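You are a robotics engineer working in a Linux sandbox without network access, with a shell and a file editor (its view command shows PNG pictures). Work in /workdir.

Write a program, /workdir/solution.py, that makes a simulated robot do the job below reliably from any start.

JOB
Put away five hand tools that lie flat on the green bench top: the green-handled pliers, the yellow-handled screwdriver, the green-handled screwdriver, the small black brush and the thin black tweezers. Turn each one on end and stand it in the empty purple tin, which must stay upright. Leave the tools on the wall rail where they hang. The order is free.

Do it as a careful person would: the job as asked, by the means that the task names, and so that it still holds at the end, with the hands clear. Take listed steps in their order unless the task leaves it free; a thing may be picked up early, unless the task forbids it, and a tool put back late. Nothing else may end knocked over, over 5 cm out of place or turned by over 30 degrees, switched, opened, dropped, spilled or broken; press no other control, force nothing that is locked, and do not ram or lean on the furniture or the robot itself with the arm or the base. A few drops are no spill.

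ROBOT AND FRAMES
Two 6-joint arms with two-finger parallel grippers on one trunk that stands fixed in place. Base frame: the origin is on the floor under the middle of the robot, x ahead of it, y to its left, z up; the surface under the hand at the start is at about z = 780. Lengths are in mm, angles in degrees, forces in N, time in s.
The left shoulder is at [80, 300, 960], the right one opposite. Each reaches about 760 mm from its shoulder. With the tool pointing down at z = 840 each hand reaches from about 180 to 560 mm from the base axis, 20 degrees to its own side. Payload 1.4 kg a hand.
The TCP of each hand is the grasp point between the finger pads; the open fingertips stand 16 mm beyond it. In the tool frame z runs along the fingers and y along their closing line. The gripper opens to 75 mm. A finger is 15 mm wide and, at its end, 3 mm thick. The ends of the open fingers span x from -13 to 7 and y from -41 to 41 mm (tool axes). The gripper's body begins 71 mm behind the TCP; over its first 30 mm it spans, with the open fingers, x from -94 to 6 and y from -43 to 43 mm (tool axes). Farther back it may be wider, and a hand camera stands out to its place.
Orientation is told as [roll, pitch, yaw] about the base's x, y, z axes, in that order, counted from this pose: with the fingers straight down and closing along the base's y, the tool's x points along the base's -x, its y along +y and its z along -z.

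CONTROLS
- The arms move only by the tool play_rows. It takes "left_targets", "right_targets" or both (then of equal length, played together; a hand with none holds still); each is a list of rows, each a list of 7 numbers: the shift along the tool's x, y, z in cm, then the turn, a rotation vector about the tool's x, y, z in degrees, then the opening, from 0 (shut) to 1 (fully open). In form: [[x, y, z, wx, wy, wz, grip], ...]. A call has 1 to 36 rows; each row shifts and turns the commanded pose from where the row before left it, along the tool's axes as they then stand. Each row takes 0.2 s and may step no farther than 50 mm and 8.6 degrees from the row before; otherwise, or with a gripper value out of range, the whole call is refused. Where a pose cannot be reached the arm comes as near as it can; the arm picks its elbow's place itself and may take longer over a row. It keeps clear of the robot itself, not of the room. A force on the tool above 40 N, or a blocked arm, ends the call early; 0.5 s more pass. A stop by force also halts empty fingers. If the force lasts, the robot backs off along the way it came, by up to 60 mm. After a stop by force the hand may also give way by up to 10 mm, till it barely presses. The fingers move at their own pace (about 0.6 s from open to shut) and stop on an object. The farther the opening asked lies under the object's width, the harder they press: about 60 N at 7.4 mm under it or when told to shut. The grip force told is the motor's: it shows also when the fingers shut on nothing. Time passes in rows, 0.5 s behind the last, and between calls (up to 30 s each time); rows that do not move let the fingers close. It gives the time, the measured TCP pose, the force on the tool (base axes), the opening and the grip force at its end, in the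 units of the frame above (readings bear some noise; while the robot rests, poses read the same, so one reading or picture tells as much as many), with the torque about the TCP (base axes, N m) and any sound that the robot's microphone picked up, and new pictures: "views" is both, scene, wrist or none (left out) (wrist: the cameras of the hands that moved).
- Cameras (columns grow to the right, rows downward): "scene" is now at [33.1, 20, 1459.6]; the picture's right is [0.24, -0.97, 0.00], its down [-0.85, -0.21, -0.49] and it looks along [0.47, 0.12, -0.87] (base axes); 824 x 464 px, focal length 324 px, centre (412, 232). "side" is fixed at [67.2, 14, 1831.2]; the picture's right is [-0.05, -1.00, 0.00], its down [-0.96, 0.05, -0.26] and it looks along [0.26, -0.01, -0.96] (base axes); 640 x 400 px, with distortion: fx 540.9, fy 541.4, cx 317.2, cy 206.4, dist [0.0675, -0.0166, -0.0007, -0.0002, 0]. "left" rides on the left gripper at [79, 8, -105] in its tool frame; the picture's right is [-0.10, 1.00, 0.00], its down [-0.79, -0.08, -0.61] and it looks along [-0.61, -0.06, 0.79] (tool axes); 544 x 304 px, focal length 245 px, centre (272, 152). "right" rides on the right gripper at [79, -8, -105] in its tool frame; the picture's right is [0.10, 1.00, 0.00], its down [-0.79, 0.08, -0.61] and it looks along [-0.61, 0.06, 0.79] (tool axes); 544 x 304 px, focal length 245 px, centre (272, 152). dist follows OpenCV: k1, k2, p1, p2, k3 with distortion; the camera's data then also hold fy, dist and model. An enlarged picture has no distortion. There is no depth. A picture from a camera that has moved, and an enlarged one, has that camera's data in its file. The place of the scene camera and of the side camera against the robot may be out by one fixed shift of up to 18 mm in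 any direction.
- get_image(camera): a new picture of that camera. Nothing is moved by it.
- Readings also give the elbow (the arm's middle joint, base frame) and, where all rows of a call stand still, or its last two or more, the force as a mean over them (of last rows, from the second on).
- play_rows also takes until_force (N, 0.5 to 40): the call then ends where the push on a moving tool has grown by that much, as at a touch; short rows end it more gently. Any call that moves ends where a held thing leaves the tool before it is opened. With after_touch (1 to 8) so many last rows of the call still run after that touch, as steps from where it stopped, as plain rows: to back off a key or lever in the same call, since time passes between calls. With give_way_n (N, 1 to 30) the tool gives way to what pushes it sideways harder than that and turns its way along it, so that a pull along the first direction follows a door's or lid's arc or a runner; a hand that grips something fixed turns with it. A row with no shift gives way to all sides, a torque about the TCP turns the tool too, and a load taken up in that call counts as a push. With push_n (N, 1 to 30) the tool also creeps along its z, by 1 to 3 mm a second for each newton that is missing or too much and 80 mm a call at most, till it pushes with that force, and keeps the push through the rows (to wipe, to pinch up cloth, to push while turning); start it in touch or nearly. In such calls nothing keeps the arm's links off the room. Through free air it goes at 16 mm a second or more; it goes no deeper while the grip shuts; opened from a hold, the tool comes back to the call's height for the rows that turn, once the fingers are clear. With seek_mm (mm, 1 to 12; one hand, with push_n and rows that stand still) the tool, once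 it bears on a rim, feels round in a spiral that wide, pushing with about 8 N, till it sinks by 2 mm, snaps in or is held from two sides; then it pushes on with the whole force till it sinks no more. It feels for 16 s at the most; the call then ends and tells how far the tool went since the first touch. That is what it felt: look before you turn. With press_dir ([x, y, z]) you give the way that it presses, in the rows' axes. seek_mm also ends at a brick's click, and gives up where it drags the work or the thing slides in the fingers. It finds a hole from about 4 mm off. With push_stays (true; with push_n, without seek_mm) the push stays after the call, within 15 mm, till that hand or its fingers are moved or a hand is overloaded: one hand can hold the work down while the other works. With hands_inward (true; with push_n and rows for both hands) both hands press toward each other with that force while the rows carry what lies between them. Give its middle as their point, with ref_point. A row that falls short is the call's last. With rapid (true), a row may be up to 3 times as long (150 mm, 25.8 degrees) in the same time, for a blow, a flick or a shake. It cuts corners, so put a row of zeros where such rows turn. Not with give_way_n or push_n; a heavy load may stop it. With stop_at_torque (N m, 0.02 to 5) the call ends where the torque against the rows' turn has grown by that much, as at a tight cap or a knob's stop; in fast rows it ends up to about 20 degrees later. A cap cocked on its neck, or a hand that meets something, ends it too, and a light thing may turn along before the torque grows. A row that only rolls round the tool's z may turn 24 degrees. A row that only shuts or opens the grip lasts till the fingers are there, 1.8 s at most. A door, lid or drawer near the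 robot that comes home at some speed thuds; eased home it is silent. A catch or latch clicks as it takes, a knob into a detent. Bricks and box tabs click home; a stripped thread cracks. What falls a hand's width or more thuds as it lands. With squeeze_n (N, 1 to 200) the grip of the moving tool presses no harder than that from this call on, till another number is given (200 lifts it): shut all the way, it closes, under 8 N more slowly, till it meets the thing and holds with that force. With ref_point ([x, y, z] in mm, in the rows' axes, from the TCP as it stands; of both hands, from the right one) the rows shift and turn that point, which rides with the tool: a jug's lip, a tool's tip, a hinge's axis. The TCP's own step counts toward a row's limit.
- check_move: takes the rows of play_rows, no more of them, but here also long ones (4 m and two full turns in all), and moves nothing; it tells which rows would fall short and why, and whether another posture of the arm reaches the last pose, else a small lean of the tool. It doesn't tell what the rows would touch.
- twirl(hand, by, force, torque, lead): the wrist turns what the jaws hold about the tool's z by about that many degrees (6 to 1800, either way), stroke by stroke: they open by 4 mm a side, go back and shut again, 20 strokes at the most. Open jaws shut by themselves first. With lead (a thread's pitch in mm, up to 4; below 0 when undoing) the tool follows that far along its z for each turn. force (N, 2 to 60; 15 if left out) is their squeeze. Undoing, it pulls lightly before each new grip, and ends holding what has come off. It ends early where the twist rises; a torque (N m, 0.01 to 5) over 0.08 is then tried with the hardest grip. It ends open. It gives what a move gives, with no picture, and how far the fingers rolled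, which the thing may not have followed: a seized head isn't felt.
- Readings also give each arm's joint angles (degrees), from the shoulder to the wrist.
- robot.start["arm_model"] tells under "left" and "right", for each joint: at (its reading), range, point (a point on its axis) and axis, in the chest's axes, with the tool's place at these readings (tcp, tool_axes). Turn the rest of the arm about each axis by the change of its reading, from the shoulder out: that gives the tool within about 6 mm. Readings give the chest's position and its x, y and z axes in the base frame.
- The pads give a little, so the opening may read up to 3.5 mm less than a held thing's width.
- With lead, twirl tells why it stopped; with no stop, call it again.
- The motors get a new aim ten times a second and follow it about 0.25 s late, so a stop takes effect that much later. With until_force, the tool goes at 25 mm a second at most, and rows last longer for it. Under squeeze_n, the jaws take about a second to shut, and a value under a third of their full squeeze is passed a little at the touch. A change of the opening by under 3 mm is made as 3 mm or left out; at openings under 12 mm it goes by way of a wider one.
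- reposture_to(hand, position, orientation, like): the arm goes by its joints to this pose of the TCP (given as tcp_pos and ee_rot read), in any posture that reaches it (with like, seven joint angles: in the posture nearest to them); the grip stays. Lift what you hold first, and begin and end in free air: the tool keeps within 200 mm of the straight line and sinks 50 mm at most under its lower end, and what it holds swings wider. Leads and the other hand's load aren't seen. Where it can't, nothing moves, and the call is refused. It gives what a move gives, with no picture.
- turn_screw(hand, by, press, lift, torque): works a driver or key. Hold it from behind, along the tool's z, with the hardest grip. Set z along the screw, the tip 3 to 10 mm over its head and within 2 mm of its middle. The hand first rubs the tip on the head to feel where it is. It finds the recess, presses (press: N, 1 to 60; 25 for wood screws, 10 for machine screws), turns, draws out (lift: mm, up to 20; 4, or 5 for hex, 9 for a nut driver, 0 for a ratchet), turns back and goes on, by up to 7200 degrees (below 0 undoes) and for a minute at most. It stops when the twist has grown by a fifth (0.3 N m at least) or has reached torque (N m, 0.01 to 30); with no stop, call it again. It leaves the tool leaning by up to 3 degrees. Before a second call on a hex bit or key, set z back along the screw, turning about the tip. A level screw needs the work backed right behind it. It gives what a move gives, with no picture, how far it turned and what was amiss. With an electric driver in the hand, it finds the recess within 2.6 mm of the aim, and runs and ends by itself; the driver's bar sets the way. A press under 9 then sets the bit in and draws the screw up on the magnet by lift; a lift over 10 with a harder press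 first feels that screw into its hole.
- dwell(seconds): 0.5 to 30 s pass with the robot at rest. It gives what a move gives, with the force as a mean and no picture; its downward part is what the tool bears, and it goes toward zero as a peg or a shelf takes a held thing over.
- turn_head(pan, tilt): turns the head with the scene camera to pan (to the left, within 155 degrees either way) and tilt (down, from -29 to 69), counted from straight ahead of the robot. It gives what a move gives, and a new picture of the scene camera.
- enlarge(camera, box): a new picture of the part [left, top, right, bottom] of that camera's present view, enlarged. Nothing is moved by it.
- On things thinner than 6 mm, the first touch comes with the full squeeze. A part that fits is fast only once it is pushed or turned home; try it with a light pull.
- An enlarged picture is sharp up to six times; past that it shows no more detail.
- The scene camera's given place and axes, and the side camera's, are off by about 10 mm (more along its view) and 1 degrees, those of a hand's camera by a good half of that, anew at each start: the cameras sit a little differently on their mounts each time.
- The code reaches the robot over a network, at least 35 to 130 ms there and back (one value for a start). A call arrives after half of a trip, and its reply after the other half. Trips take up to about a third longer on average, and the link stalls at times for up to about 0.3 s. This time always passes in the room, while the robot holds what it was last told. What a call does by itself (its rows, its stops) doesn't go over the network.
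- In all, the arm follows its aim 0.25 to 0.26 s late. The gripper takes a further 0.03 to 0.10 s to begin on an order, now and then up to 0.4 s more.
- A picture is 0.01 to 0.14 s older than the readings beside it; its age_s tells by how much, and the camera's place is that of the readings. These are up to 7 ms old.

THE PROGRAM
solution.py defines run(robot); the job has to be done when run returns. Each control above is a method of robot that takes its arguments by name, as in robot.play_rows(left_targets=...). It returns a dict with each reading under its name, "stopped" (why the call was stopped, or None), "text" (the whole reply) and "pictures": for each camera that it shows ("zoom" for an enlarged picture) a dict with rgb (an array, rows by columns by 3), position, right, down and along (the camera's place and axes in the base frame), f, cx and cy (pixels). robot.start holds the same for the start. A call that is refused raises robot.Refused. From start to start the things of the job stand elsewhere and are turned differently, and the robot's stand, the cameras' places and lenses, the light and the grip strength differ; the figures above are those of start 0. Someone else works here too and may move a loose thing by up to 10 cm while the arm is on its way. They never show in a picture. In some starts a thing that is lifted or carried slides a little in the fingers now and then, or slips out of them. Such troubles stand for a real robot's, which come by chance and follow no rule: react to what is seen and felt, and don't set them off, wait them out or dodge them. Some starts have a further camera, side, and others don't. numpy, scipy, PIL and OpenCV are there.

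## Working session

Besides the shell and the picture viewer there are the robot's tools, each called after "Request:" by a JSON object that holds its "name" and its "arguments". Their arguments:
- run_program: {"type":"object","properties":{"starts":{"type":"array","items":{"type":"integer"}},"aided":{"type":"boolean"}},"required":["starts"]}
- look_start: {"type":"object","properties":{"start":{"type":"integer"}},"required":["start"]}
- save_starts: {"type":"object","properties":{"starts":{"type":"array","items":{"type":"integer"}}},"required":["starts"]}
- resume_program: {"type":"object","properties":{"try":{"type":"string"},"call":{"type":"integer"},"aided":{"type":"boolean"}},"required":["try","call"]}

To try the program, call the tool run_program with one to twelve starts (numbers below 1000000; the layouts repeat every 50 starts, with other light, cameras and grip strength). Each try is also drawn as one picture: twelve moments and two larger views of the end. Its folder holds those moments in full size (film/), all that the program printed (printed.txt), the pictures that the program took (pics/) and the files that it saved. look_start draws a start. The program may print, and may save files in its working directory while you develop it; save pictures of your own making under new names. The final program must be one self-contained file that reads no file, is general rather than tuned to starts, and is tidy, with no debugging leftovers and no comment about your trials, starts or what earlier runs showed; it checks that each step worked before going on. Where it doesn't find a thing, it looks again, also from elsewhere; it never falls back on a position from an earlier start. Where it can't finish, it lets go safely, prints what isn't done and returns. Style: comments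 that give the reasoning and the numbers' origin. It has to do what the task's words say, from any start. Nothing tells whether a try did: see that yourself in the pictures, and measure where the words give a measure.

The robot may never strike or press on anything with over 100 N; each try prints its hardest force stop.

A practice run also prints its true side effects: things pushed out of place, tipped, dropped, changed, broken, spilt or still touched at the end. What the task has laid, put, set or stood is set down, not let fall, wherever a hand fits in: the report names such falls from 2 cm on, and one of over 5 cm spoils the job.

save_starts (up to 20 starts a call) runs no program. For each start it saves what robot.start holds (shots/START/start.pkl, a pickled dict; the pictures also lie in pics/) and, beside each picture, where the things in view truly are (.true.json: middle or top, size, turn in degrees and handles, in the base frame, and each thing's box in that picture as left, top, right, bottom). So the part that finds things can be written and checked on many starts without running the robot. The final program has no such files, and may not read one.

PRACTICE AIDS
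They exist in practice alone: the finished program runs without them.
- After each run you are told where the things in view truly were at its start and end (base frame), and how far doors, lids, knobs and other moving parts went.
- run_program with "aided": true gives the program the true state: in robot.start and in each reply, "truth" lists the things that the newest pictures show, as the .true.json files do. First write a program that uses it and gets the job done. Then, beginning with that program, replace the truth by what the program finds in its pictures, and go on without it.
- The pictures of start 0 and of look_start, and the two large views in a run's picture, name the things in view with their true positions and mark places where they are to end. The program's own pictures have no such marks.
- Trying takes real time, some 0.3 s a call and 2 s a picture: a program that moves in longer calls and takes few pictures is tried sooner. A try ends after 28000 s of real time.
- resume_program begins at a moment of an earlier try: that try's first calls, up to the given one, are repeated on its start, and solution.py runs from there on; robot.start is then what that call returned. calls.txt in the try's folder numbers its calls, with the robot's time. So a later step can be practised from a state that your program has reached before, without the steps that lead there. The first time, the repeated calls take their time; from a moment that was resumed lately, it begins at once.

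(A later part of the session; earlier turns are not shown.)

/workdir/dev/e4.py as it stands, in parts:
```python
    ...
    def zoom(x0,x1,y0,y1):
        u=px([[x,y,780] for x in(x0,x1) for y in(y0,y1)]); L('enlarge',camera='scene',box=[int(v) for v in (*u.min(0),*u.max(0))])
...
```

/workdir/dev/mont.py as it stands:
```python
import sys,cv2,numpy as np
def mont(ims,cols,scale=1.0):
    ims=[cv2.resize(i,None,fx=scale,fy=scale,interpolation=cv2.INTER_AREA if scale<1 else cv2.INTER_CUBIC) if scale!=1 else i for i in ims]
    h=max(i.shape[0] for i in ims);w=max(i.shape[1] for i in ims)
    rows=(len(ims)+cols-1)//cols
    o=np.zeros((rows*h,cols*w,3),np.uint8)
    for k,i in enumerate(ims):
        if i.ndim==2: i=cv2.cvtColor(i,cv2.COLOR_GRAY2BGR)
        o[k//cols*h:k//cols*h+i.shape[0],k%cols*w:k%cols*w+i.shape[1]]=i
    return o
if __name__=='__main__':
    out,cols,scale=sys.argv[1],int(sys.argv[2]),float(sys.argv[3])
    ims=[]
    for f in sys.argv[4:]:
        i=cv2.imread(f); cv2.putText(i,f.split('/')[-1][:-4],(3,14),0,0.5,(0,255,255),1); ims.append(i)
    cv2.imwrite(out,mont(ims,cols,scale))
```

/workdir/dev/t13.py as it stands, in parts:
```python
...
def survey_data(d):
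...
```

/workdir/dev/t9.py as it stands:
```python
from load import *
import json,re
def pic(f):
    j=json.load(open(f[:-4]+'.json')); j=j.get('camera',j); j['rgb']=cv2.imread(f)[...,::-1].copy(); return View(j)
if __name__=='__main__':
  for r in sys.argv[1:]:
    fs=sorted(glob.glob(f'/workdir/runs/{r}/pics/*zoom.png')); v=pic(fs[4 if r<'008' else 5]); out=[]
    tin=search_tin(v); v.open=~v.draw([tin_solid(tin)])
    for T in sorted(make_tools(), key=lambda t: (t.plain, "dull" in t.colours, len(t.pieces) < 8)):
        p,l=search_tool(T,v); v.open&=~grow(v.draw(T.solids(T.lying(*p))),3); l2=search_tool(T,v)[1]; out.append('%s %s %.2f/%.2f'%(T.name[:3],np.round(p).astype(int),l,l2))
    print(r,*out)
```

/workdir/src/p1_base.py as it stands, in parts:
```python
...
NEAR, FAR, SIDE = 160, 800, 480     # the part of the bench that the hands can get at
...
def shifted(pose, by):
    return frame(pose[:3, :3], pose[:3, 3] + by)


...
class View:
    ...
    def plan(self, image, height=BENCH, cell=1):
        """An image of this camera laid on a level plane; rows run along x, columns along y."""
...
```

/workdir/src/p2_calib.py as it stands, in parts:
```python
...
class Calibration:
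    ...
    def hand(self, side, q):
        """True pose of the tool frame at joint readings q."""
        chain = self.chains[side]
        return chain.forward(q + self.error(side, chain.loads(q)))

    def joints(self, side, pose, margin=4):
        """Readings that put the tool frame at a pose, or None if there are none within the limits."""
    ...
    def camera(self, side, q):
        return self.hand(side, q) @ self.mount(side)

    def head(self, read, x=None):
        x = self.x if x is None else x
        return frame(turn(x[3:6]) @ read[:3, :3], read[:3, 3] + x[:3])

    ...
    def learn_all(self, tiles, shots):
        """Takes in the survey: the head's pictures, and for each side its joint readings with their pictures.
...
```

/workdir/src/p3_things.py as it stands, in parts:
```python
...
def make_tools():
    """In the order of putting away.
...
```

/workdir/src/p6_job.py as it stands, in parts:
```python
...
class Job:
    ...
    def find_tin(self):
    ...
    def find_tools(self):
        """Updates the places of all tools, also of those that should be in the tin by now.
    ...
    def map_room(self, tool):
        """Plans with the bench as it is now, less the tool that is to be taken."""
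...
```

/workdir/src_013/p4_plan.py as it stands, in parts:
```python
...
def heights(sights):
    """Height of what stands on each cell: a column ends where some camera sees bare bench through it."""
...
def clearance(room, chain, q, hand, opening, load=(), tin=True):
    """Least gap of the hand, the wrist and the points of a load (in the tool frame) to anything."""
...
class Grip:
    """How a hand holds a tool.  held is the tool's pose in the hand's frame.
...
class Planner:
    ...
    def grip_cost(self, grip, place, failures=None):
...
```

Request:
{"name": "run_program", "arguments": {"starts": [54,55,57,58,60,61]}}

```text
start 54: the program ran to its end; ended at 560 s after 334 calls; force stops 0; side effects: none; picture: runs/016_start54/film.png
truly, at the start (base frame, mm): flat pliers middle [392.0, -287.0, 785.0], turned -180.0 degrees; tool tin middle [433.0, -118.0, 837.0], turned -48.0 degrees; anti-static brush middle [251.0, -27.0, 786.0], turned 116.0 degrees; cross-head screwdriver middle [350.0, -124.0, 789.0], turned -180.0 degrees; cross-head screwdriver middle [330.0, -304.0, 789.0], turned -180.0 degrees; tweezers middle [573.0, 222.0, 784.0], turned -18.0 degrees; splicer battery middle [480.0, 300.0, 826.0], turned -90.0 degrees; flat pliers moving half middle [363.0, -298.0, 785.0], turned to 0.0 degrees (shut 0.0, open 25.0); supply board middle [330.0, 250.0, 789.0], turned -100.0 degrees; hot air hose middle [472.0, -410.0, 795.0]; cooling fan module middle [380.0, 425.0, 794.0], turned -150.0 degrees; cooling fan rotor middle [390.0, 430.0, 796.0], turned to -0.0 degrees (shut 0.0, open 360.0); label tape middle [530.0, -370.0, 789.0], turned 180.0 degrees; hot air wand middle [585.0, -252.0, 834.0], turned 20.0 degrees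; foam swab middle [414.0, 148.0, 784.0], turned -80.0 degrees; wand stand middle [578.0, -254.0, 812.0], turned 20.0 degrees
truly, at the end (base frame, mm): flat pliers middle [453.0, -113.0, 853.0], turned 148.0 degrees; tool tin middle [433.0, -119.0, 837.0], turned -47.0 degrees; anti-static brush middle [449.0, -129.0, 853.0], turned 113.0 degrees; cross-head screwdriver middle [436.0, -120.0, 858.0], turned 159.0 degrees; cross-head screwdriver middle [419.0, -111.0, 857.0], turned 135.0 degrees; tweezers middle [448.0, -140.0, 843.0], turned 106.0 degrees; microscope power key middle [550.0, 541.0, 1009.0], slid to -0.0 (shut 0.0, open 3.0); spare driver chuck middle [261.0, -595.0, 808.0], turned to -0.0 degrees (shut 0.0, open 360.0); spare driver trigger middle [335.0, -646.0, 808.0], slid to -0.0 (shut 0.0, open 6.0); spare driver direction slider middle [395.0, -571.0, 808.0], slid to 0.0 (shut 0.0, open 14.0); spare cordless driver middle [348.0, -656.0, 808.0], turned 177.0 degrees; black test probe middle [280.0, 554.0, 785.0], turned -90.0 degrees; red test probe middle [250.0, 554.0, 785.0], turned -90.0 degrees; cooling fan rotor middle [390.0, 430.0, 796.0], turned to -0.0 degrees (shut 0.0, open 360.0); cooling fan module middle [380.0, 425.0, 794.0], turned -150.0 degrees; open splicer chassis middle [420.0, 710.0, 813.0], turned -82.0 degrees
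truly, parts that move: flat pliers moving half turns from 0 (shut) to 25 (open) degrees: 0 at the start, 0 to 0.8 on the way, 0.7 at the end; cooling fan rotor turns from 0 (shut) to 360 (open) degrees: -0 at the start, -0 to -0 on the way, -0 at the end; hot air station power switch turns from -7 (shut) to 7 (open) degrees: -7 at the start, -7 to -7 on the way, -7 at the end; microscope power key slides from 0 (shut) to 3 (open) mm: -0 at the start, -0 to -0 on the way, -0 at the end; hot air station heat dial turns from 0 (shut) to 120 (open) degrees: 0 at the start, 0 to 0 on the way, 0 at the end; spare driver chuck turns from 0 (shut) to 360 (open) degrees: -0 at the start, -0 to -0 on the way, -0 at the end; spare driver trigger slides from 0 (shut) to 6 (open) mm: -0 at the start, -0 to -0 on the way, -0 at the end; spare driver direction slider slides from 0 (shut) to 14 (open) mm: 0 at the start, 0 to 0 on the way, 0 at the end
Looking again: a pose is out of the left arm's reach.
Looking again: the fingers closed to 0 mm on the tweezers.
pliR lay pliR ok tweL T:a pose is out of the left arm's reach tweL T:the fingers closed to 0 mm on the tweezers tweL lay tweL lay tweL ok bruL ok greR ok yelR ok | t 560 calls 334 cpu 55

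start 55: the program ran to its end; ended at 524 s after 316 calls; force stops 0; side effects: none; picture: runs/016_start55/film.png
truly, at the start (base frame, mm): flat pliers middle [392.0, -187.0, 785.0], turned -180.0 degrees; tool tin middle [425.0, -24.0, 837.0], turned -10.0 degrees; anti-static brush middle [262.0, 12.0, 786.0], turned -47.0 degrees; cross-head screwdriver middle [350.0, -24.0, 789.0], turned -180.0 degrees; cross-head screwdriver middle [330.0, -204.0, 789.0], turned -180.0 degrees; tweezers middle [548.0, 326.0, 784.0], turned -72.0 degrees; hot air hose middle [472.0, -310.0, 795.0]; foam swab middle [414.0, 248.0, 784.0], turned -80.0 degrees; supply board middle [330.0, 350.0, 789.0], turned -100.0 degrees; splicer battery middle [480.0, 400.0, 826.0], turned -90.0 degrees; flat pliers moving half middle [363.0, -198.0, 785.0], turned to 0.0 degrees (shut 0.0, open 25.0); label tape middle [530.0, -270.0, 789.0], turned 180.0 degrees; spare driver direction slider middle [395.0, -471.0, 808.0], slid to 0.0 (shut 0.0, open 14.0); tweezers sprung leg middle [554.0, 328.0, 784.0], turned to -0.0 degrees (shut 0.0, open 4.0); suspect fuse middle [271.0, 185.0, 785.0], turned -70.0 degrees; stepper motor middle [543.0, 188.0, 794.0], turned -160.0 degrees
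truly, at the end (base frame, mm): flat pliers middle [426.0, -43.0, 853.0], turned 33.0 degrees; tool tin middle [428.0, -23.0, 837.0], turned -13.0 degrees; anti-static brush middle [435.0, -18.0, 850.0], turned -52.0 degrees; cross-head screwdriver middle [422.0, -24.0, 864.0], turned 166.0 degrees; cross-head screwdriver middle [419.0, -9.0, 857.0], turned 162.0 degrees; tweezers middle [426.0, -30.0, 841.0], turned -84.0 degrees; microscope power key middle [550.0, 641.0, 1009.0], slid to -0.0 (shut 0.0, open 3.0); spare driver trigger middle [335.0, -546.0, 808.0], slid to -0.0 (shut 0.0, open 6.0); spare driver chuck middle [261.0, -495.0, 808.0], turned to -0.0 degrees (shut 0.0, open 360.0); spare cordless driver middle [348.0, -556.0, 808.0], turned 177.0 degrees; black test probe middle [280.0, 654.0, 785.0], turned -90.0 degrees; cooling fan rotor middle [390.0, 530.0, 796.0], turned to -0.0 degrees (shut 0.0, open 360.0); red test probe middle [250.0, 654.0, 785.0], turned -90.0 degrees; rubber foot middle [250.0, -685.0, 789.0], turned -80.0 degrees; cooling fan module middle [380.0, 525.0, 794.0], turned -150.0 degrees; spare driver direction slider middle [395.0, -471.0, 808.0], slid to 0.0 (shut 0.0, open 14.0)
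truly, parts that move: flat pliers moving half turns from 0 (shut) to 25 (open) degrees: 0 at the start, 0 to 0 on the way, -0 at the end; spare driver direction slider slides from 0 (shut) to 14 (open) mm: 0 at the start, 0 to 0 on the way, 0 at the end; tweezers sprung leg turns from 0 (shut) to 4 (open) degrees: -0 at the start, -0 to 4.3 on the way, -0 at the end; hot air station power switch turns from -7 (shut) to 7 (open) degrees: -7 at the start, -7 to -7 on the way, -7 at the end; spare driver chuck turns from 0 (shut) to 360 (open) degrees: -0 at the start, -0 to -0 on the way, -0 at the end; hot air station heat dial turns from 0 (shut) to 120 (open) degrees: 0 at the start, 0 to 0 on the way, 0 at the end; cooling fan rotor turns from 0 (shut) to 360 (open) degrees: -0 at the start, -0 to -0 on the way, -0 at the end; microscope power key slides from 0 (shut) to 3 (open) mm: -0 at the start, -0 to -0 on the way, -0 at the end
Looking again: the right arm did not get there: stopped in row 6 (right hand): the held thing left the tool; the commanded pose is now the measured one.
pliR lay pliL ok tweL ok bruR lay bruR T:the right arm did not get there: stopped in row 6 (right han bruL ok greR lay greR ok yelR ok | t 524 calls 316 cpu 49

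start 57: the program crashed; ended at 184 s after 93 calls; force stops 0; side effects: none; picture: runs/016_start57/film.png
truly, at the start (base frame, mm): flat pliers middle [492.0, -237.0, 785.0], turned -180.0 degrees; tool tin middle [573.0, 39.0, 837.0], turned -171.0 degrees; anti-static brush middle [354.0, -58.0, 786.0], turned 41.0 degrees; cross-head screwdriver middle [450.0, -74.0, 789.0], turned -180.0 degrees; cross-head screwdriver middle [430.0, -254.0, 789.0], turned -180.0 degrees; tweezers middle [669.0, 266.0, 784.0], turned 107.0 degrees; supply board middle [430.0, 300.0, 789.0], turned -100.0 degrees; flat pliers moving half middle [463.0, -248.0, 785.0], turned to 0.0 degrees (shut 0.0, open 25.0); foam swab middle [514.0, 198.0, 784.0], turned -80.0 degrees; suspect fuse middle [371.0, 135.0, 785.0], turned -70.0 degrees; splicer battery middle [580.0, 350.0, 826.0], turned -90.0 degrees; hot air hose middle [572.0, -360.0, 795.0]; cooling fan module middle [480.0, 475.0, 794.0], turned -150.0 degrees; cooling fan rotor middle [490.0, 480.0, 796.0], turned to -0.0 degrees (shut 0.0, open 360.0); label tape middle [630.0, -320.0, 789.0], turned 180.0 degrees; spare driver direction slider middle [495.0, -521.0, 808.0], slid to 0.0 (shut 0.0, open 14.0)
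truly, at the end (base frame, mm): flat pliers middle [595.0, 42.0, 854.0], turned 138.0 degrees; tool tin middle [573.0, 39.0, 837.0], turned -171.0 degrees; anti-static brush middle [354.0, -58.0, 786.0], turned 41.0 degrees; cross-head screwdriver middle [450.0, -74.0, 789.0], turned -180.0 degrees; cross-head screwdriver middle [430.0, -254.0, 789.0], turned -180.0 degrees; tweezers middle [669.0, 266.0, 784.0], turned 107.0 degrees; spare driver chuck middle [361.0, -545.0, 808.0], turned to -0.0 degrees (shut 0.0, open 360.0); red test probe middle [350.0, 604.0, 785.0], turned -90.0 degrees; black test probe middle [380.0, 604.0, 785.0], turned -90.0 degrees; spare driver trigger middle [435.0, -596.0, 808.0], slid to -0.0 (shut 0.0, open 6.0); spare cordless driver middle [448.0, -606.0, 808.0], turned 177.0 degrees; rubber foot middle [350.0, -735.0, 789.0], turned -80.0 degrees; cooling fan rotor middle [490.0, 480.0, 796.0], turned to -0.0 degrees (shut 0.0, open 360.0); cooling fan module middle [480.0, 475.0, 794.0], turned -150.0 degrees; spare driver direction slider middle [495.0, -521.0, 808.0], slid to 0.0 (shut 0.0, open 14.0); rubber foot middle [355.0, -761.0, 789.0], turned -80.0 degrees
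truly, parts that move: flat pliers moving half turns from 0 (shut) to 25 (open) degrees: 0 at the start, 0 to 0 on the way, 0 at the end; cooling fan rotor turns from 0 (shut) to 360 (open) degrees: -0 at the start, -0 to -0 on the way, -0 at the end; spare driver direction slider slides from 0 (shut) to 14 (open) mm: 0 at the start, 0 to 0 on the way, 0 at the end; spare driver chuck turns from 0 (shut) to 360 (open) degrees: -0 at the start, -0 to -0 on the way, -0 at the end; spare driver trigger slides from 0 (shut) to 6 (open) mm: -0 at the start, -0 to -0 on the way, -0 at the end; microscope power key slides from 0 (shut) to 3 (open) mm: -0 at the start, -0 to -0 on the way, -0 at the end; tweezers sprung leg turns from 0 (shut) to 4 (open) degrees: -0 at the start, -0 to -0 on the way, -0 at the end; hot air station power switch turns from -7 (shut) to 7 (open) degrees: -7 at the start, -7 to -7 on the way, -7 at the end
pliR ok tweL | t 184 calls 93 cpu 24
Traceback (most recent call last):
ValueError: not enough values to unpack (expected 2, got 0)

During handling of the above exception, another exception occurred:

Traceback (most recent call last):
  File "solution.py", line 1579, in run
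    try: _run(_P)
         ~~~~^^^^
  File "solution.py", line 1495, in run
    job.work()
    ~~~~~~~~^^
  File "solution.py", line 1487, in work
    self.put_away(waiting[0])
    ~~~~~~~~~~~~~^^^^^^^^^^^^
  File "solution.py", line 1525, in g
    try: r = f(*a, **k)
             ~^^^^^^^^^
  File "solution.py", line 1464, in put_away
    self.take(grip)
    ~~~~~~~~~^^^^^^
  File "solution.py", line 1525, in g
    try: r = f(*a, **k)
             ~^^^^^^^^^
  File "solution.py", line 1305, in take
    arm.settle(self.planner.raised(arm.side, hand, 18))
    ~~~~~~~~~~^^^^^^^^^^^^^^^^^^^^^^^^^^^^^^^^^^^^^^^^^
  File "solution.py", line 1525, in g
    try: r = f(*a, **k)
             ~^^^^^^^^^
  File "solution.py", line 1090, in settle
    miss = np.linalg.inv(pose) @ self.pose
           ~~~~~~~~~~~~~^^^^^^
numpy.linalg.LinAlgError: 0-dimensional array given. Array must be at least two-dimensional

start 58: the program ran to its end; ended at 440 s after 266 calls; force stops 0; side effects: none; picture: runs/016_start58/film.png
truly, at the start (base frame, mm): flat pliers middle [442.0, -237.0, 785.0], turned -180.0 degrees; tool tin middle [588.0, 38.0, 837.0], turned -78.0 degrees; anti-static brush middle [465.0, -57.0, 786.0], turned 91.0 degrees; cross-head screwdriver middle [400.0, -74.0, 789.0], turned -180.0 degrees; cross-head screwdriver middle [380.0, -254.0, 789.0], turned -180.0 degrees; tweezers middle [558.0, 264.0, 784.0], turned 5.0 degrees; supply board middle [380.0, 300.0, 789.0], turned -100.0 degrees; flat pliers moving half middle [413.0, -248.0, 785.0], turned to 0.0 degrees (shut 0.0, open 25.0); splicer battery middle [530.0, 350.0, 826.0], turned -90.0 degrees; hot air hose middle [522.0, -360.0, 795.0]; foam swab middle [464.0,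 198.0, 784.0], turned -80.0 degrees; tweezers sprung leg middle [558.0, 270.0, 784.0], turned to -0.0 degrees (shut 0.0, open 4.0); cooling fan module middle [430.0, 475.0, 794.0], turned -150.0 degrees; cooling fan rotor middle [440.0, 480.0, 796.0], turned to -0.0 degrees (shut 0.0, open 360.0); label tape middle [580.0, -320.0, 789.0], turned 180.0 degrees; suspect fuse middle [321.0, 135.0, 785.0], turned -70.0 degrees
truly, at the end (base frame, mm): flat pliers middle [609.0, 42.0, 855.0], turned 134.0 degrees; tool tin middle [588.0, 38.0, 837.0], turned -78.0 degrees; anti-static brush middle [587.0, 38.0, 851.0], turned -130.0 degrees; cross-head screwdriver middle [597.0, 28.0, 859.0], turned 153.0 degrees; cross-head screwdriver middle [578.0, 51.0, 857.0], turned 170.0 degrees; tweezers middle [591.0, 43.0, 837.0], turned 168.0 degrees; spare driver chuck middle [311.0, -545.0, 808.0], turned to -0.0 degrees (shut 0.0, open 360.0); spare driver trigger middle [385.0, -596.0, 808.0], slid to -0.0 (shut 0.0, open 6.0); red test probe middle [300.0, 604.0, 785.0], turned -90.0 degrees; spare cordless driver middle [398.0, -606.0, 808.0], turned 177.0 degrees; black test probe middle [330.0, 604.0, 785.0], turned -90.0 degrees; microscope power key middle [600.0, 591.0, 1009.0], slid to -0.0 (shut 0.0, open 3.0); chassis board screw middle [429.0, 694.0, 822.0], slid to 0.0 (shut 0.0, open 5.0); spare driver direction slider middle [445.0, -521.0, 808.0], slid to 0.0 (shut 0.0, open 14.0); rubber foot middle [300.0, -735.0, 789.0], turned -80.0 degrees; cooling fan rotor middle [440.0, 480.0, 796.0], turned to -0.0 degrees (shut 0.0, open 360.0)
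truly, parts that move: flat pliers moving half turns from 0 (shut) to 25 (open) degrees: 0 at the start, 0 to 0 on the way, -0 at the end; tweezers sprung leg turns from 0 (shut) to 4 (open) degrees: -0 at the start, -0 to 4.3 on the way, 0.9 at the end; cooling fan rotor turns from 0 (shut) to 360 (open) degrees: -0 at the start, -0 to -0 on the way, -0 at the end; spare driver direction slider slides from 0 (shut) to 14 (open) mm: 0 at the start, 0 to 0 on the way, 0 at the end; spare driver chuck turns from 0 (shut) to 360 (open) degrees: -0 at the start, -0 to -0 on the way, -0 at the end; spare driver trigger slides from 0 (shut) to 6 (open) mm: -0 at the start, -0 to -0 on the way, -0 at the end; chassis board screw slides from 0 (shut) to 5 (open) mm: 0 at the start, 0 to 0 on the way, 0 at the end; microscope power key slides from 0 (shut) to 3 (open) mm: -0 at the start, -0 to -0 on the way, -0 at the end
pliR ok tweL lay tweL ok bruR ok greR ok yelR ok | t 440 calls 266 cpu 43

start 60: the program ran to its end; ended at 459 s after 273 calls; force stops 0; side effects: none; picture: runs/016_start60/film.png
truly, at the start (base frame, mm): flat pliers middle [392.0, -187.0, 785.0], turned -180.0 degrees; tool tin middle [436.0, 43.0, 837.0], turned -18.0 degrees; anti-static brush middle [264.0, 17.0, 786.0], turned 87.0 degrees; cross-head screwdriver middle [350.0, -24.0, 789.0], turned -180.0 degrees; cross-head screwdriver middle [330.0, -204.0, 789.0], turned -180.0 degrees; tweezers middle [556.0, 269.0, 784.0], turned 22.0 degrees; hot air hose middle [472.0, -310.0, 795.0]; foam swab middle [414.0, 248.0, 784.0], turned -80.0 degrees; supply board middle [330.0, 350.0, 789.0], turned -100.0 degrees; splicer battery middle [480.0, 400.0, 826.0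], turned -90.0 degrees; flat pliers moving half middle [363.0, -198.0, 785.0], turned to 0.0 degrees (shut 0.0, open 25.0); label tape middle [530.0, -270.0, 789.0], turned 180.0 degrees; tweezers sprung leg middle [554.0, 275.0, 784.0], turned to -0.0 degrees (shut 0.0, open 4.0); spare driver direction slider middle [395.0, -471.0, 808.0], slid to 0.0 (shut 0.0, open 14.0); suspect fuse middle [271.0, 185.0, 785.0], turned -70.0 degrees; stepper motor middle [543.0, 188.0, 794.0], turned -160.0 degrees
truly, at the end (base frame, mm): flat pliers middle [451.0, 51.0, 853.0], turned 148.0 degrees; tool tin middle [436.0, 42.0, 837.0], turned -17.0 degrees; anti-static brush middle [447.0, 38.0, 853.0], turned 126.0 degrees; cross-head screwdriver middle [440.0, 47.0, 866.0], turned 156.0 degrees; cross-head screwdriver middle [422.0, 51.0, 857.0], turned 163.0 degrees; tweezers middle [451.0, 32.0, 843.0], turned 125.0 degrees; microscope power key middle [550.0, 641.0, 1009.0], slid to -0.0 (shut 0.0, open 3.0); spare driver trigger middle [335.0, -546.0, 808.0], slid to -0.0 (shut 0.0, open 6.0); spare driver chuck middle [261.0, -495.0, 808.0], turned to -0.0 degrees (shut 0.0, open 360.0); spare cordless driver middle [348.0, -556.0, 808.0], turned 177.0 degrees; cooling fan rotor middle [390.0, 530.0, 796.0], turned to -0.0 degrees (shut 0.0, open 360.0); cooling fan module middle [380.0, 525.0, 794.0], turned -150.0 degrees; black test probe middle [280.0, 654.0, 785.0], turned -90.0 degrees; red test probe middle [250.0, 654.0, 785.0], turned -90.0 degrees; rubber foot middle [250.0, -685.0, 789.0], turned -80.0 degrees; spare driver direction slider middle [395.0, -471.0, 808.0], slid to 0.0 (shut 0.0, open 14.0)
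truly, parts that move: flat pliers moving half turns from 0 (shut) to 25 (open) degrees: 0 at the start, 0 to 0.5 on the way, 0.4 at the end; tweezers sprung leg turns from 0 (shut) to 4 (open) degrees: -0 at the start, -0 to 4.3 on the way, -0 at the end; spare driver direction slider slides from 0 (shut) to 14 (open) mm: 0 at the start, 0 to 0 on the way, 0 at the end; hot air station power switch turns from -7 (shut) to 7 (open) degrees: -7 at the start, -7 to -7 on the way, -7 at the end; spare driver chuck turns from 0 (shut) to 360 (open) degrees: -0 at the start, -0 to -0 on the way, -0 at the end; hot air station heat dial turns from 0 (shut) to 120 (open) degrees: 0 at the start, 0 to 0 on the way, 0 at the end; cooling fan rotor turns from 0 (shut) to 360 (open) degrees: -0 at the start, -0 to -0 on the way, -0 at the end; microscope power key slides from 0 (shut) to 3 (open) mm: -0 at the start, -0 to -0 on the way, -0 at the end
pliR ok tweL lay tweL ok bruL ok greR ok yelL lay yelR ok | t 459 calls 273 cpu 48

start 61: the program ran to its end; ended at 393 s after 241 calls; force stops 0; side effects: none; picture: runs/016_start61/film.png
truly, at the start (base frame, mm): flat pliers middle [392.0, -237.0, 785.0], turned -180.0 degrees; tool tin middle [473.0, 62.0, 837.0], turned 176.0 degrees; anti-static brush middle [270.0, 38.0, 786.0], turned 112.0 degrees; cross-head screwdriver middle [350.0, -74.0, 789.0], turned -180.0 degrees; cross-head screwdriver middle [330.0, -254.0, 789.0], turned -180.0 degrees; tweezers middle [526.0, 282.0, 784.0], turned 8.0 degrees; supply board middle [330.0, 300.0, 789.0], turned -100.0 degrees; splicer battery middle [480.0, 350.0, 826.0], turned -90.0 degrees; flat pliers moving half middle [363.0, -248.0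, 785.0], turned to 0.0 degrees (shut 0.0, open 25.0); hot air hose middle [472.0, -360.0, 795.0]; foam swab middle [414.0, 198.0, 784.0], turned -80.0 degrees; label tape middle [530.0, -320.0, 789.0], turned 180.0 degrees; tweezers sprung leg middle [526.0, 288.0, 784.0], turned to -0.0 degrees (shut 0.0, open 4.0); hot air wand middle [585.0, -202.0, 834.0], turned 20.0 degrees; cooling fan module middle [380.0, 475.0, 794.0], turned -150.0 degrees; cooling fan rotor middle [390.0, 480.0, 796.0], turned to -0.0 degrees (shut 0.0, open 360.0)
truly, at the end (base frame, mm): flat pliers middle [490.0, 74.0, 855.0], turned 155.0 degrees; tool tin middle [473.0, 62.0, 837.0], turned 176.0 degrees; anti-static brush middle [475.0, 69.0, 852.0], turned -118.0 degrees; cross-head screwdriver middle [477.0, 54.0, 859.0], turned 163.0 degrees; cross-head screwdriver middle [459.0, 68.0, 857.0], turned 130.0 degrees; tweezers middle [485.0, 64.0, 842.0], turned -55.0 degrees; spare driver chuck middle [261.0, -545.0, 808.0], turned to -0.0 degrees (shut 0.0, open 360.0); spare driver trigger middle [335.0, -596.0, 808.0], slid to -0.0 (shut 0.0, open 6.0); microscope power key middle [550.0, 591.0, 1009.0], slid to -0.0 (shut 0.0, open 3.0); spare cordless driver middle [348.0, -606.0, 808.0], turned 177.0 degrees; spare driver direction slider middle [395.0, -521.0, 808.0], slid to 0.0 (shut 0.0, open 14.0); black test probe middle [280.0, 604.0, 785.0], turned -90.0 degrees; red test probe middle [250.0, 604.0, 785.0], turned -90.0 degrees; rubber foot middle [250.0, -735.0, 789.0], turned -80.0 degrees; cooling fan rotor middle [390.0, 480.0, 796.0], turned to -0.0 degrees (shut 0.0, open 360.0); cooling fan module middle [380.0, 475.0, 794.0], turned -150.0 degrees
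truly, parts that move: flat pliers moving half turns from 0 (shut) to 25 (open) degrees: 0 at the start, 0 to 0 on the way, 0 at the end; tweezers sprung leg turns from 0 (shut) to 4 (open) degrees: -0 at the start, -0 to 4.3 on the way, -0 at the end; cooling fan rotor turns from 0 (shut) to 360 (open) degrees: -0 at the start, -0 to -0 on the way, -0 at the end; spare driver direction slider slides from 0 (shut) to 14 (open) mm: 0 at the start, 0 to 0 on the way, 0 at the end; hot air station heat dial turns from 0 (shut) to 120 (open) degrees: 0 at the start, 0 to 0 on the way, 0 at the end; hot air station air dial turns from 0 (shut) to 90 (open) degrees: 0 at the start, 0 to 0 on the way, 0 at the end; microscope power key slides from 0 (shut) to 3 (open) mm: -0 at the start, -0 to -0 on the way, -0 at the end; spare driver chuck turns from 0 (shut) to 360 (open) degrees: -0 at the start, -0 to -0 on the way, -0 at the end
pliR ok tweL lay tweL ok bruR ok greR ok yelR ok | t 393 calls 241 cpu 42
```

```bash
cd /workdir; echo == 57; tail -12 runs/016_start57/log.txt | cut -c1-200; for s in 54 55; do echo "=== $s"; grep -B9 -A6 "TROUBLE\|STOP" runs/016_start$s/log.txt | grep -v "search\|tin \[" | cut -c1-180; done; R=runs/016_start54; python3 dev/mont.py v/a.png 3 1.1 $(ls $R/d*_sight_tweez.jpg | head -6) $(ls runs/016_start57/d*_sight_tweez.jpg)  $(ls runs/016_start55/d*_sight_brush.jpg | sed -n 4p) 
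```

```text
== 57
  144 c74    creep0 x3 z 902 short 5.0 [3.6 3.1] [-5.4, -3.2, 0.2] w 16.5
  144 c74   lowered: left 5.0 az 54 [-6  0] foot [ 2.5  0.1 11. ] [-5.4, -3.2, 0.2]
  149 c77  stood
  156 c81   tin [559.   38.4]
  156 c81   search pliers [ 435.3 -253.3   78.6] 0.36
  156 c81   search brush [342.1 -58.8  40.5] 0.87
  156 c81 PUT tweezers [648.  263.3 107. ]
  156 c81   fetch 25.4 ('tweezers', 'left', 13, -1, 0, -20) (420, 90, 60)
  156 c81  take ('tweezers', 'left', 13, -1, 0, -20)
  169 c85   sight [656.2 263.7 107.6] moved [8.3 0.4 0.5] like 0.95
  175 c89    rest x2 [0.  0.1 0.2 0.  0.  0. ] q [  5.3  71.3  31.5  55.8  96.1 109.3]
  175 c90   sight [653.  261.7 112.8] moved [-3.2 -2.1  5.2] like 0.59
=== 54
  190 c99 PUT tweezers [549.6 232.6 342.2]
  190 c99   fetch 3.7 ('tweezers', 'left', 80, -1, -10, 10) (480, 60, 270)
  190 c99  take ('tweezers', 'left', 80, -1, -10, 10)
  202 c104    rest x3 [0.  0.5 0.2 0.9 0.  0. ] q [11.6 64.8 29.5 68.3 95.9 -8.6]
  202 c105   no match left
  202 c105   sight [571.4 228.5 342.5] moved [21.8 -4.1  0.3] like 0.94
  207 c109    rest x2 [0.  0.  0.7 0.  0.  0. ] q [12.  67.9 34.1 57.4 96.5 -8.1]
  207 c110   sight [570.8 226.7 342.3] moved [-0.6 -1.8 -0.2] like 0.94
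  210 c113   TROUBLE in creep a pose is out of the left arm's reach
  217 c117 PUT tweezers [551.4 231.7 342.5]
  217 c117   fetch 4.7 ('tweezers', 'left', 107, -1, -20, 20) (480, 120, 240)
  217 c117  take ('tweezers', 'left', 107, -1, -20, 20)
  227 c121   sight [555.6 231.7 341.4] moved [ 4.2 -0.1 -1.2] like 0.97
  231 c125   sight [555.4 231.  341.1] moved [-0.2 -0.7 -0.3] like 0.96
  236 c129    creep5 x1 z 800 short -2.5 [-3.  -0.8] [-4.8, 1.2, 3.9] w 25.5
  240 c132   TROUBLE in take the fingers closed to 0 mm on the tweezers
  248 c137 PUT tweezers [562.3 248.3 350.2]
  248 c137   fetch 10.1 ('tweezers', 'left', 40, -1, -10, 30) (480, 30, 270)
  248 c137  take ('tweezers', 'left', 40, -1, -10, 30)
  257 c141   sight [562.3 248.3 349.8] moved [ 0.   0.  -0.4] like 0.95
=== 55
  273 c157    creep0 x1 z 816 short 0.2 [ 0.3 -0.2] [-0.9, -0.1, 1.3] w 11.0
  274 c158    creep0 x1 z 798 short 0.1 [ 1. -0.] [-1.8, -1.4, 1.8] w 11.0
  283 c163 PUT brush [269.  -90.2 270.5]
  283 c163  take ('brush', 'right', 20, 1, 20, 0)
  294 c167   sight [269.  -92.1 270.1] moved [ 0.  -1.9 -0.4] like 0.99
  298 c171   sight [269.4 -91.6 269.8] moved [ 0.4  0.6 -0.4] like 0.89
  305 c177    creep5 x3 z 795 short 4.8 [-0.6 -0.9] [-2.5, -2.5, 0.7] w 37.1
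  309 c180   STOP stopped in row 6 (right hand): the held thing left the tool; the commanded pose is now the measured one
  309 c180   TEXT stopped in row 6 (right hand): the held thing left the tool; the commanded pose is now the measured one
  309 c180   TROUBLE in take the right arm did not get there: stopped in row 6 (right hand): the held thing left the tool; the commanded pose is now the measured one
  317 c184 PUT brush [266.9 -81.6 271.8]
  317 c184  take ('brush', 'left', 118, -1, 0, 10)
  326 c188   sight [266.2 -82.7 270.6] moved [-0.7 -1.1 -1.2] like 0.95
  331 c192   sight [266.2 -81.9 270.9] moved [-0.   0.7  0.4] like 0.85
```

View /workdir/v/a.png

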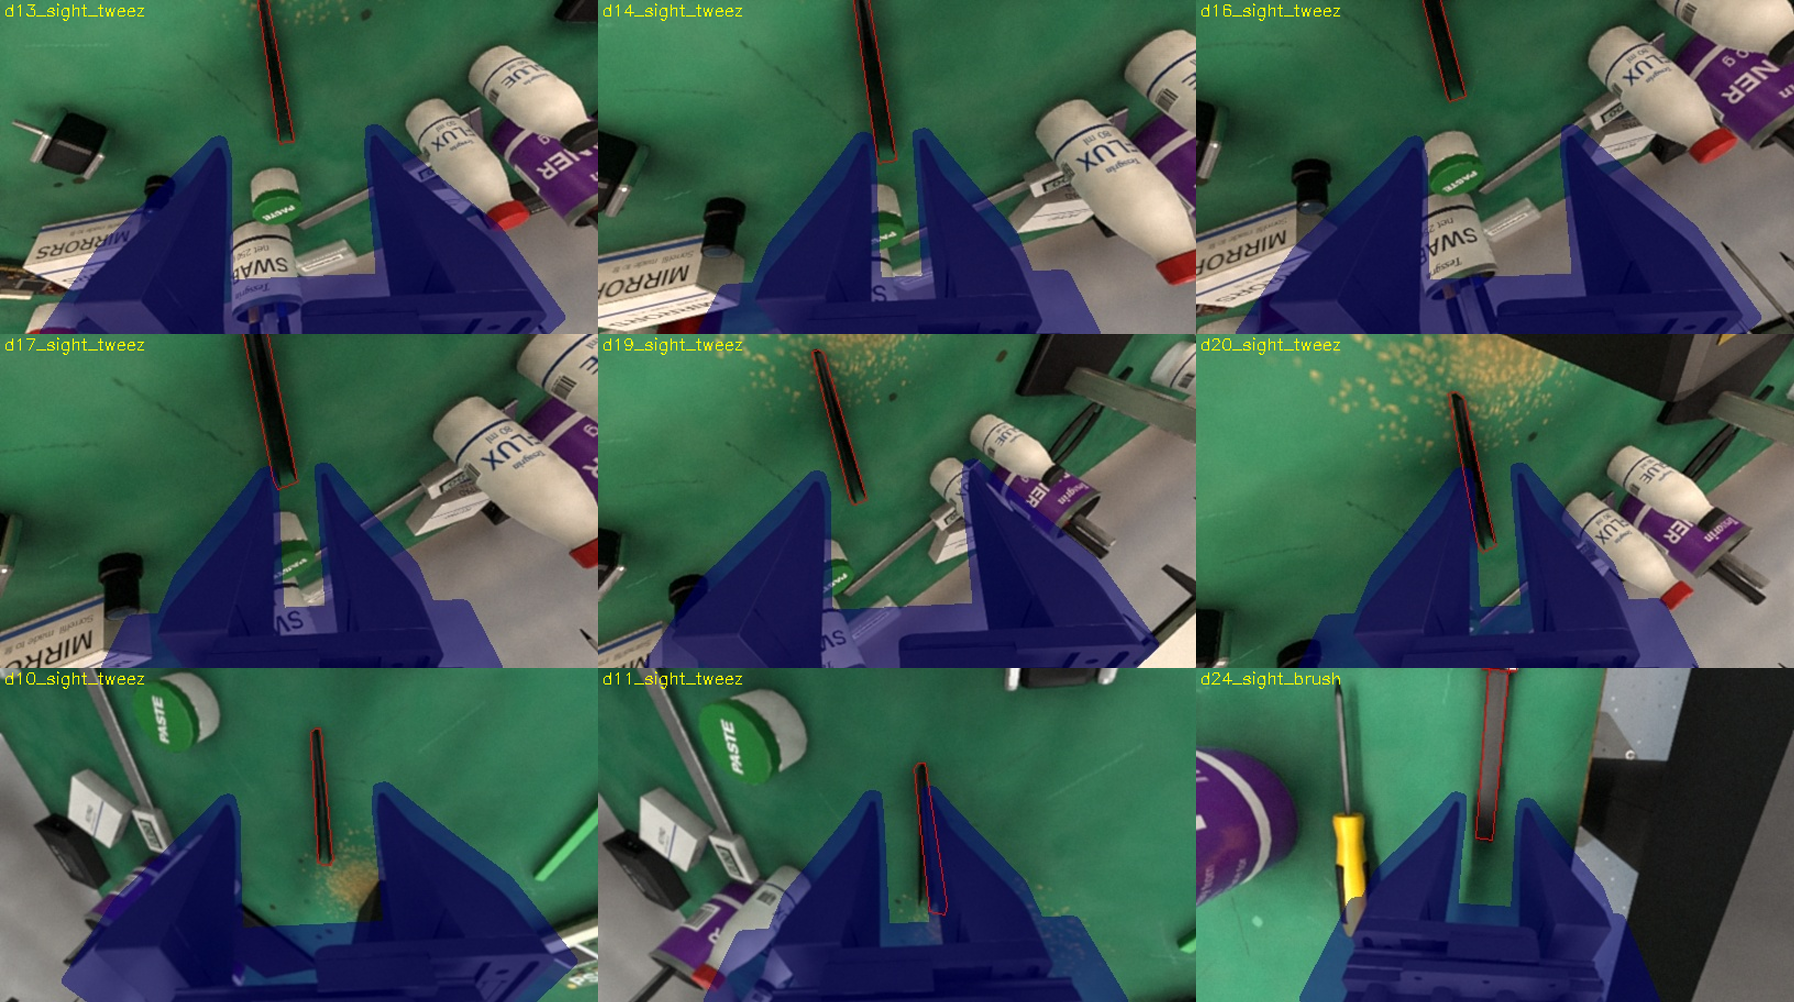

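```bash
cd /workdir/dev; cat > t16.py <<'E'
from t13 import *
def make_job(d, which=1):
    cal,tiles,shots=survey_data(d); cal.learn_all(tiles,shots)
    j=Job.__new__(Job); j.calibration=cal; j.tools,j.stood,j.failures=make_tools(),[],[]; j.clutter=None
    views=list(tiles)
    for side in shots:
        for q,v in shots[side]: v.pose=cal.camera(side,q); views.append(v)
    j.height=heights([(v,v.bare&v.open) for v in views])
    zs=[pic(f) for f in sorted(glob.glob(d+'/pics/*zoom.png'))[4:]]
    ov=[z for z in zs if abs(z.lens[0,0]-zs[0].lens[0,0])<0.01]
    for z in ov: z.pose=cal.head(z.read)
    j.first=ov[0]; j.overview=ov[which]; j.front=NEAR+np.argmax(j.first.plan(j.first.bare)[:,200:-200].mean(axis=1)>0.5)
    j.find_tin(); j.find_tools(); return j
if __name__=='__main__':
    j=make_job('/workdir/runs/'+sys.argv[1]); T=j.tools[1]; j.map_room(T); P=j.planner
    print(T.place)
    rows=[]
    for side,(along,width),sense,tilt,roll in itertools.product(['left'],T.grips,(1,-1),range(-40,50,10),range(-50,51,10)):
        g=Grip(side,T,along,width,sense,tilt,roll); c=P.grip_cost(g,T.place)
        h=shifted(g.hand(T.place),Z*g.sink); q=j.calibration.joints(side,h)
        if c<np.inf: rows.append((c,along,sense,tilt,roll,clearance(P.room,j.calibration.chains[side],q,h,g.opening),q))
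    for r in sorted(rows,key=lambda r:r[0])[:22]: print('%.1f'%r[0],r[1:5],'gap %.1f'%r[5],r[6])
    hm=np.clip(j.height*2,0,255).astype(np.uint8)[::-1,::-1]; cv2.imwrite('/workdir/v/a.png',cv2.resize(hm,None,fx=4,fy=4,interpolation=0))
E
timeout 500 python3 t16.py 016_start57
```

```text
[648.2 261.6 106.5]
15.6 (13, 1, 0, -40) gap 4.9 [ 16.9  62.9  61.3  18.2 110.  -66.1]
23.5 (13, 1, 0, -50) gap 3.8 [ 18.3  59.8  74.6  -1.3 115.3 -68.9]
24.3 (13, -1, -10, -50) gap 3.5 [ 12.8  52.9  87.4  -4.8 120.7 108.8]
```

```bash
cd /workdir; python3 dev/mont.py v/b.png 2 1 v/a.png runs/016_start57/d09_tin.jpg
```

```text
(no output)
```

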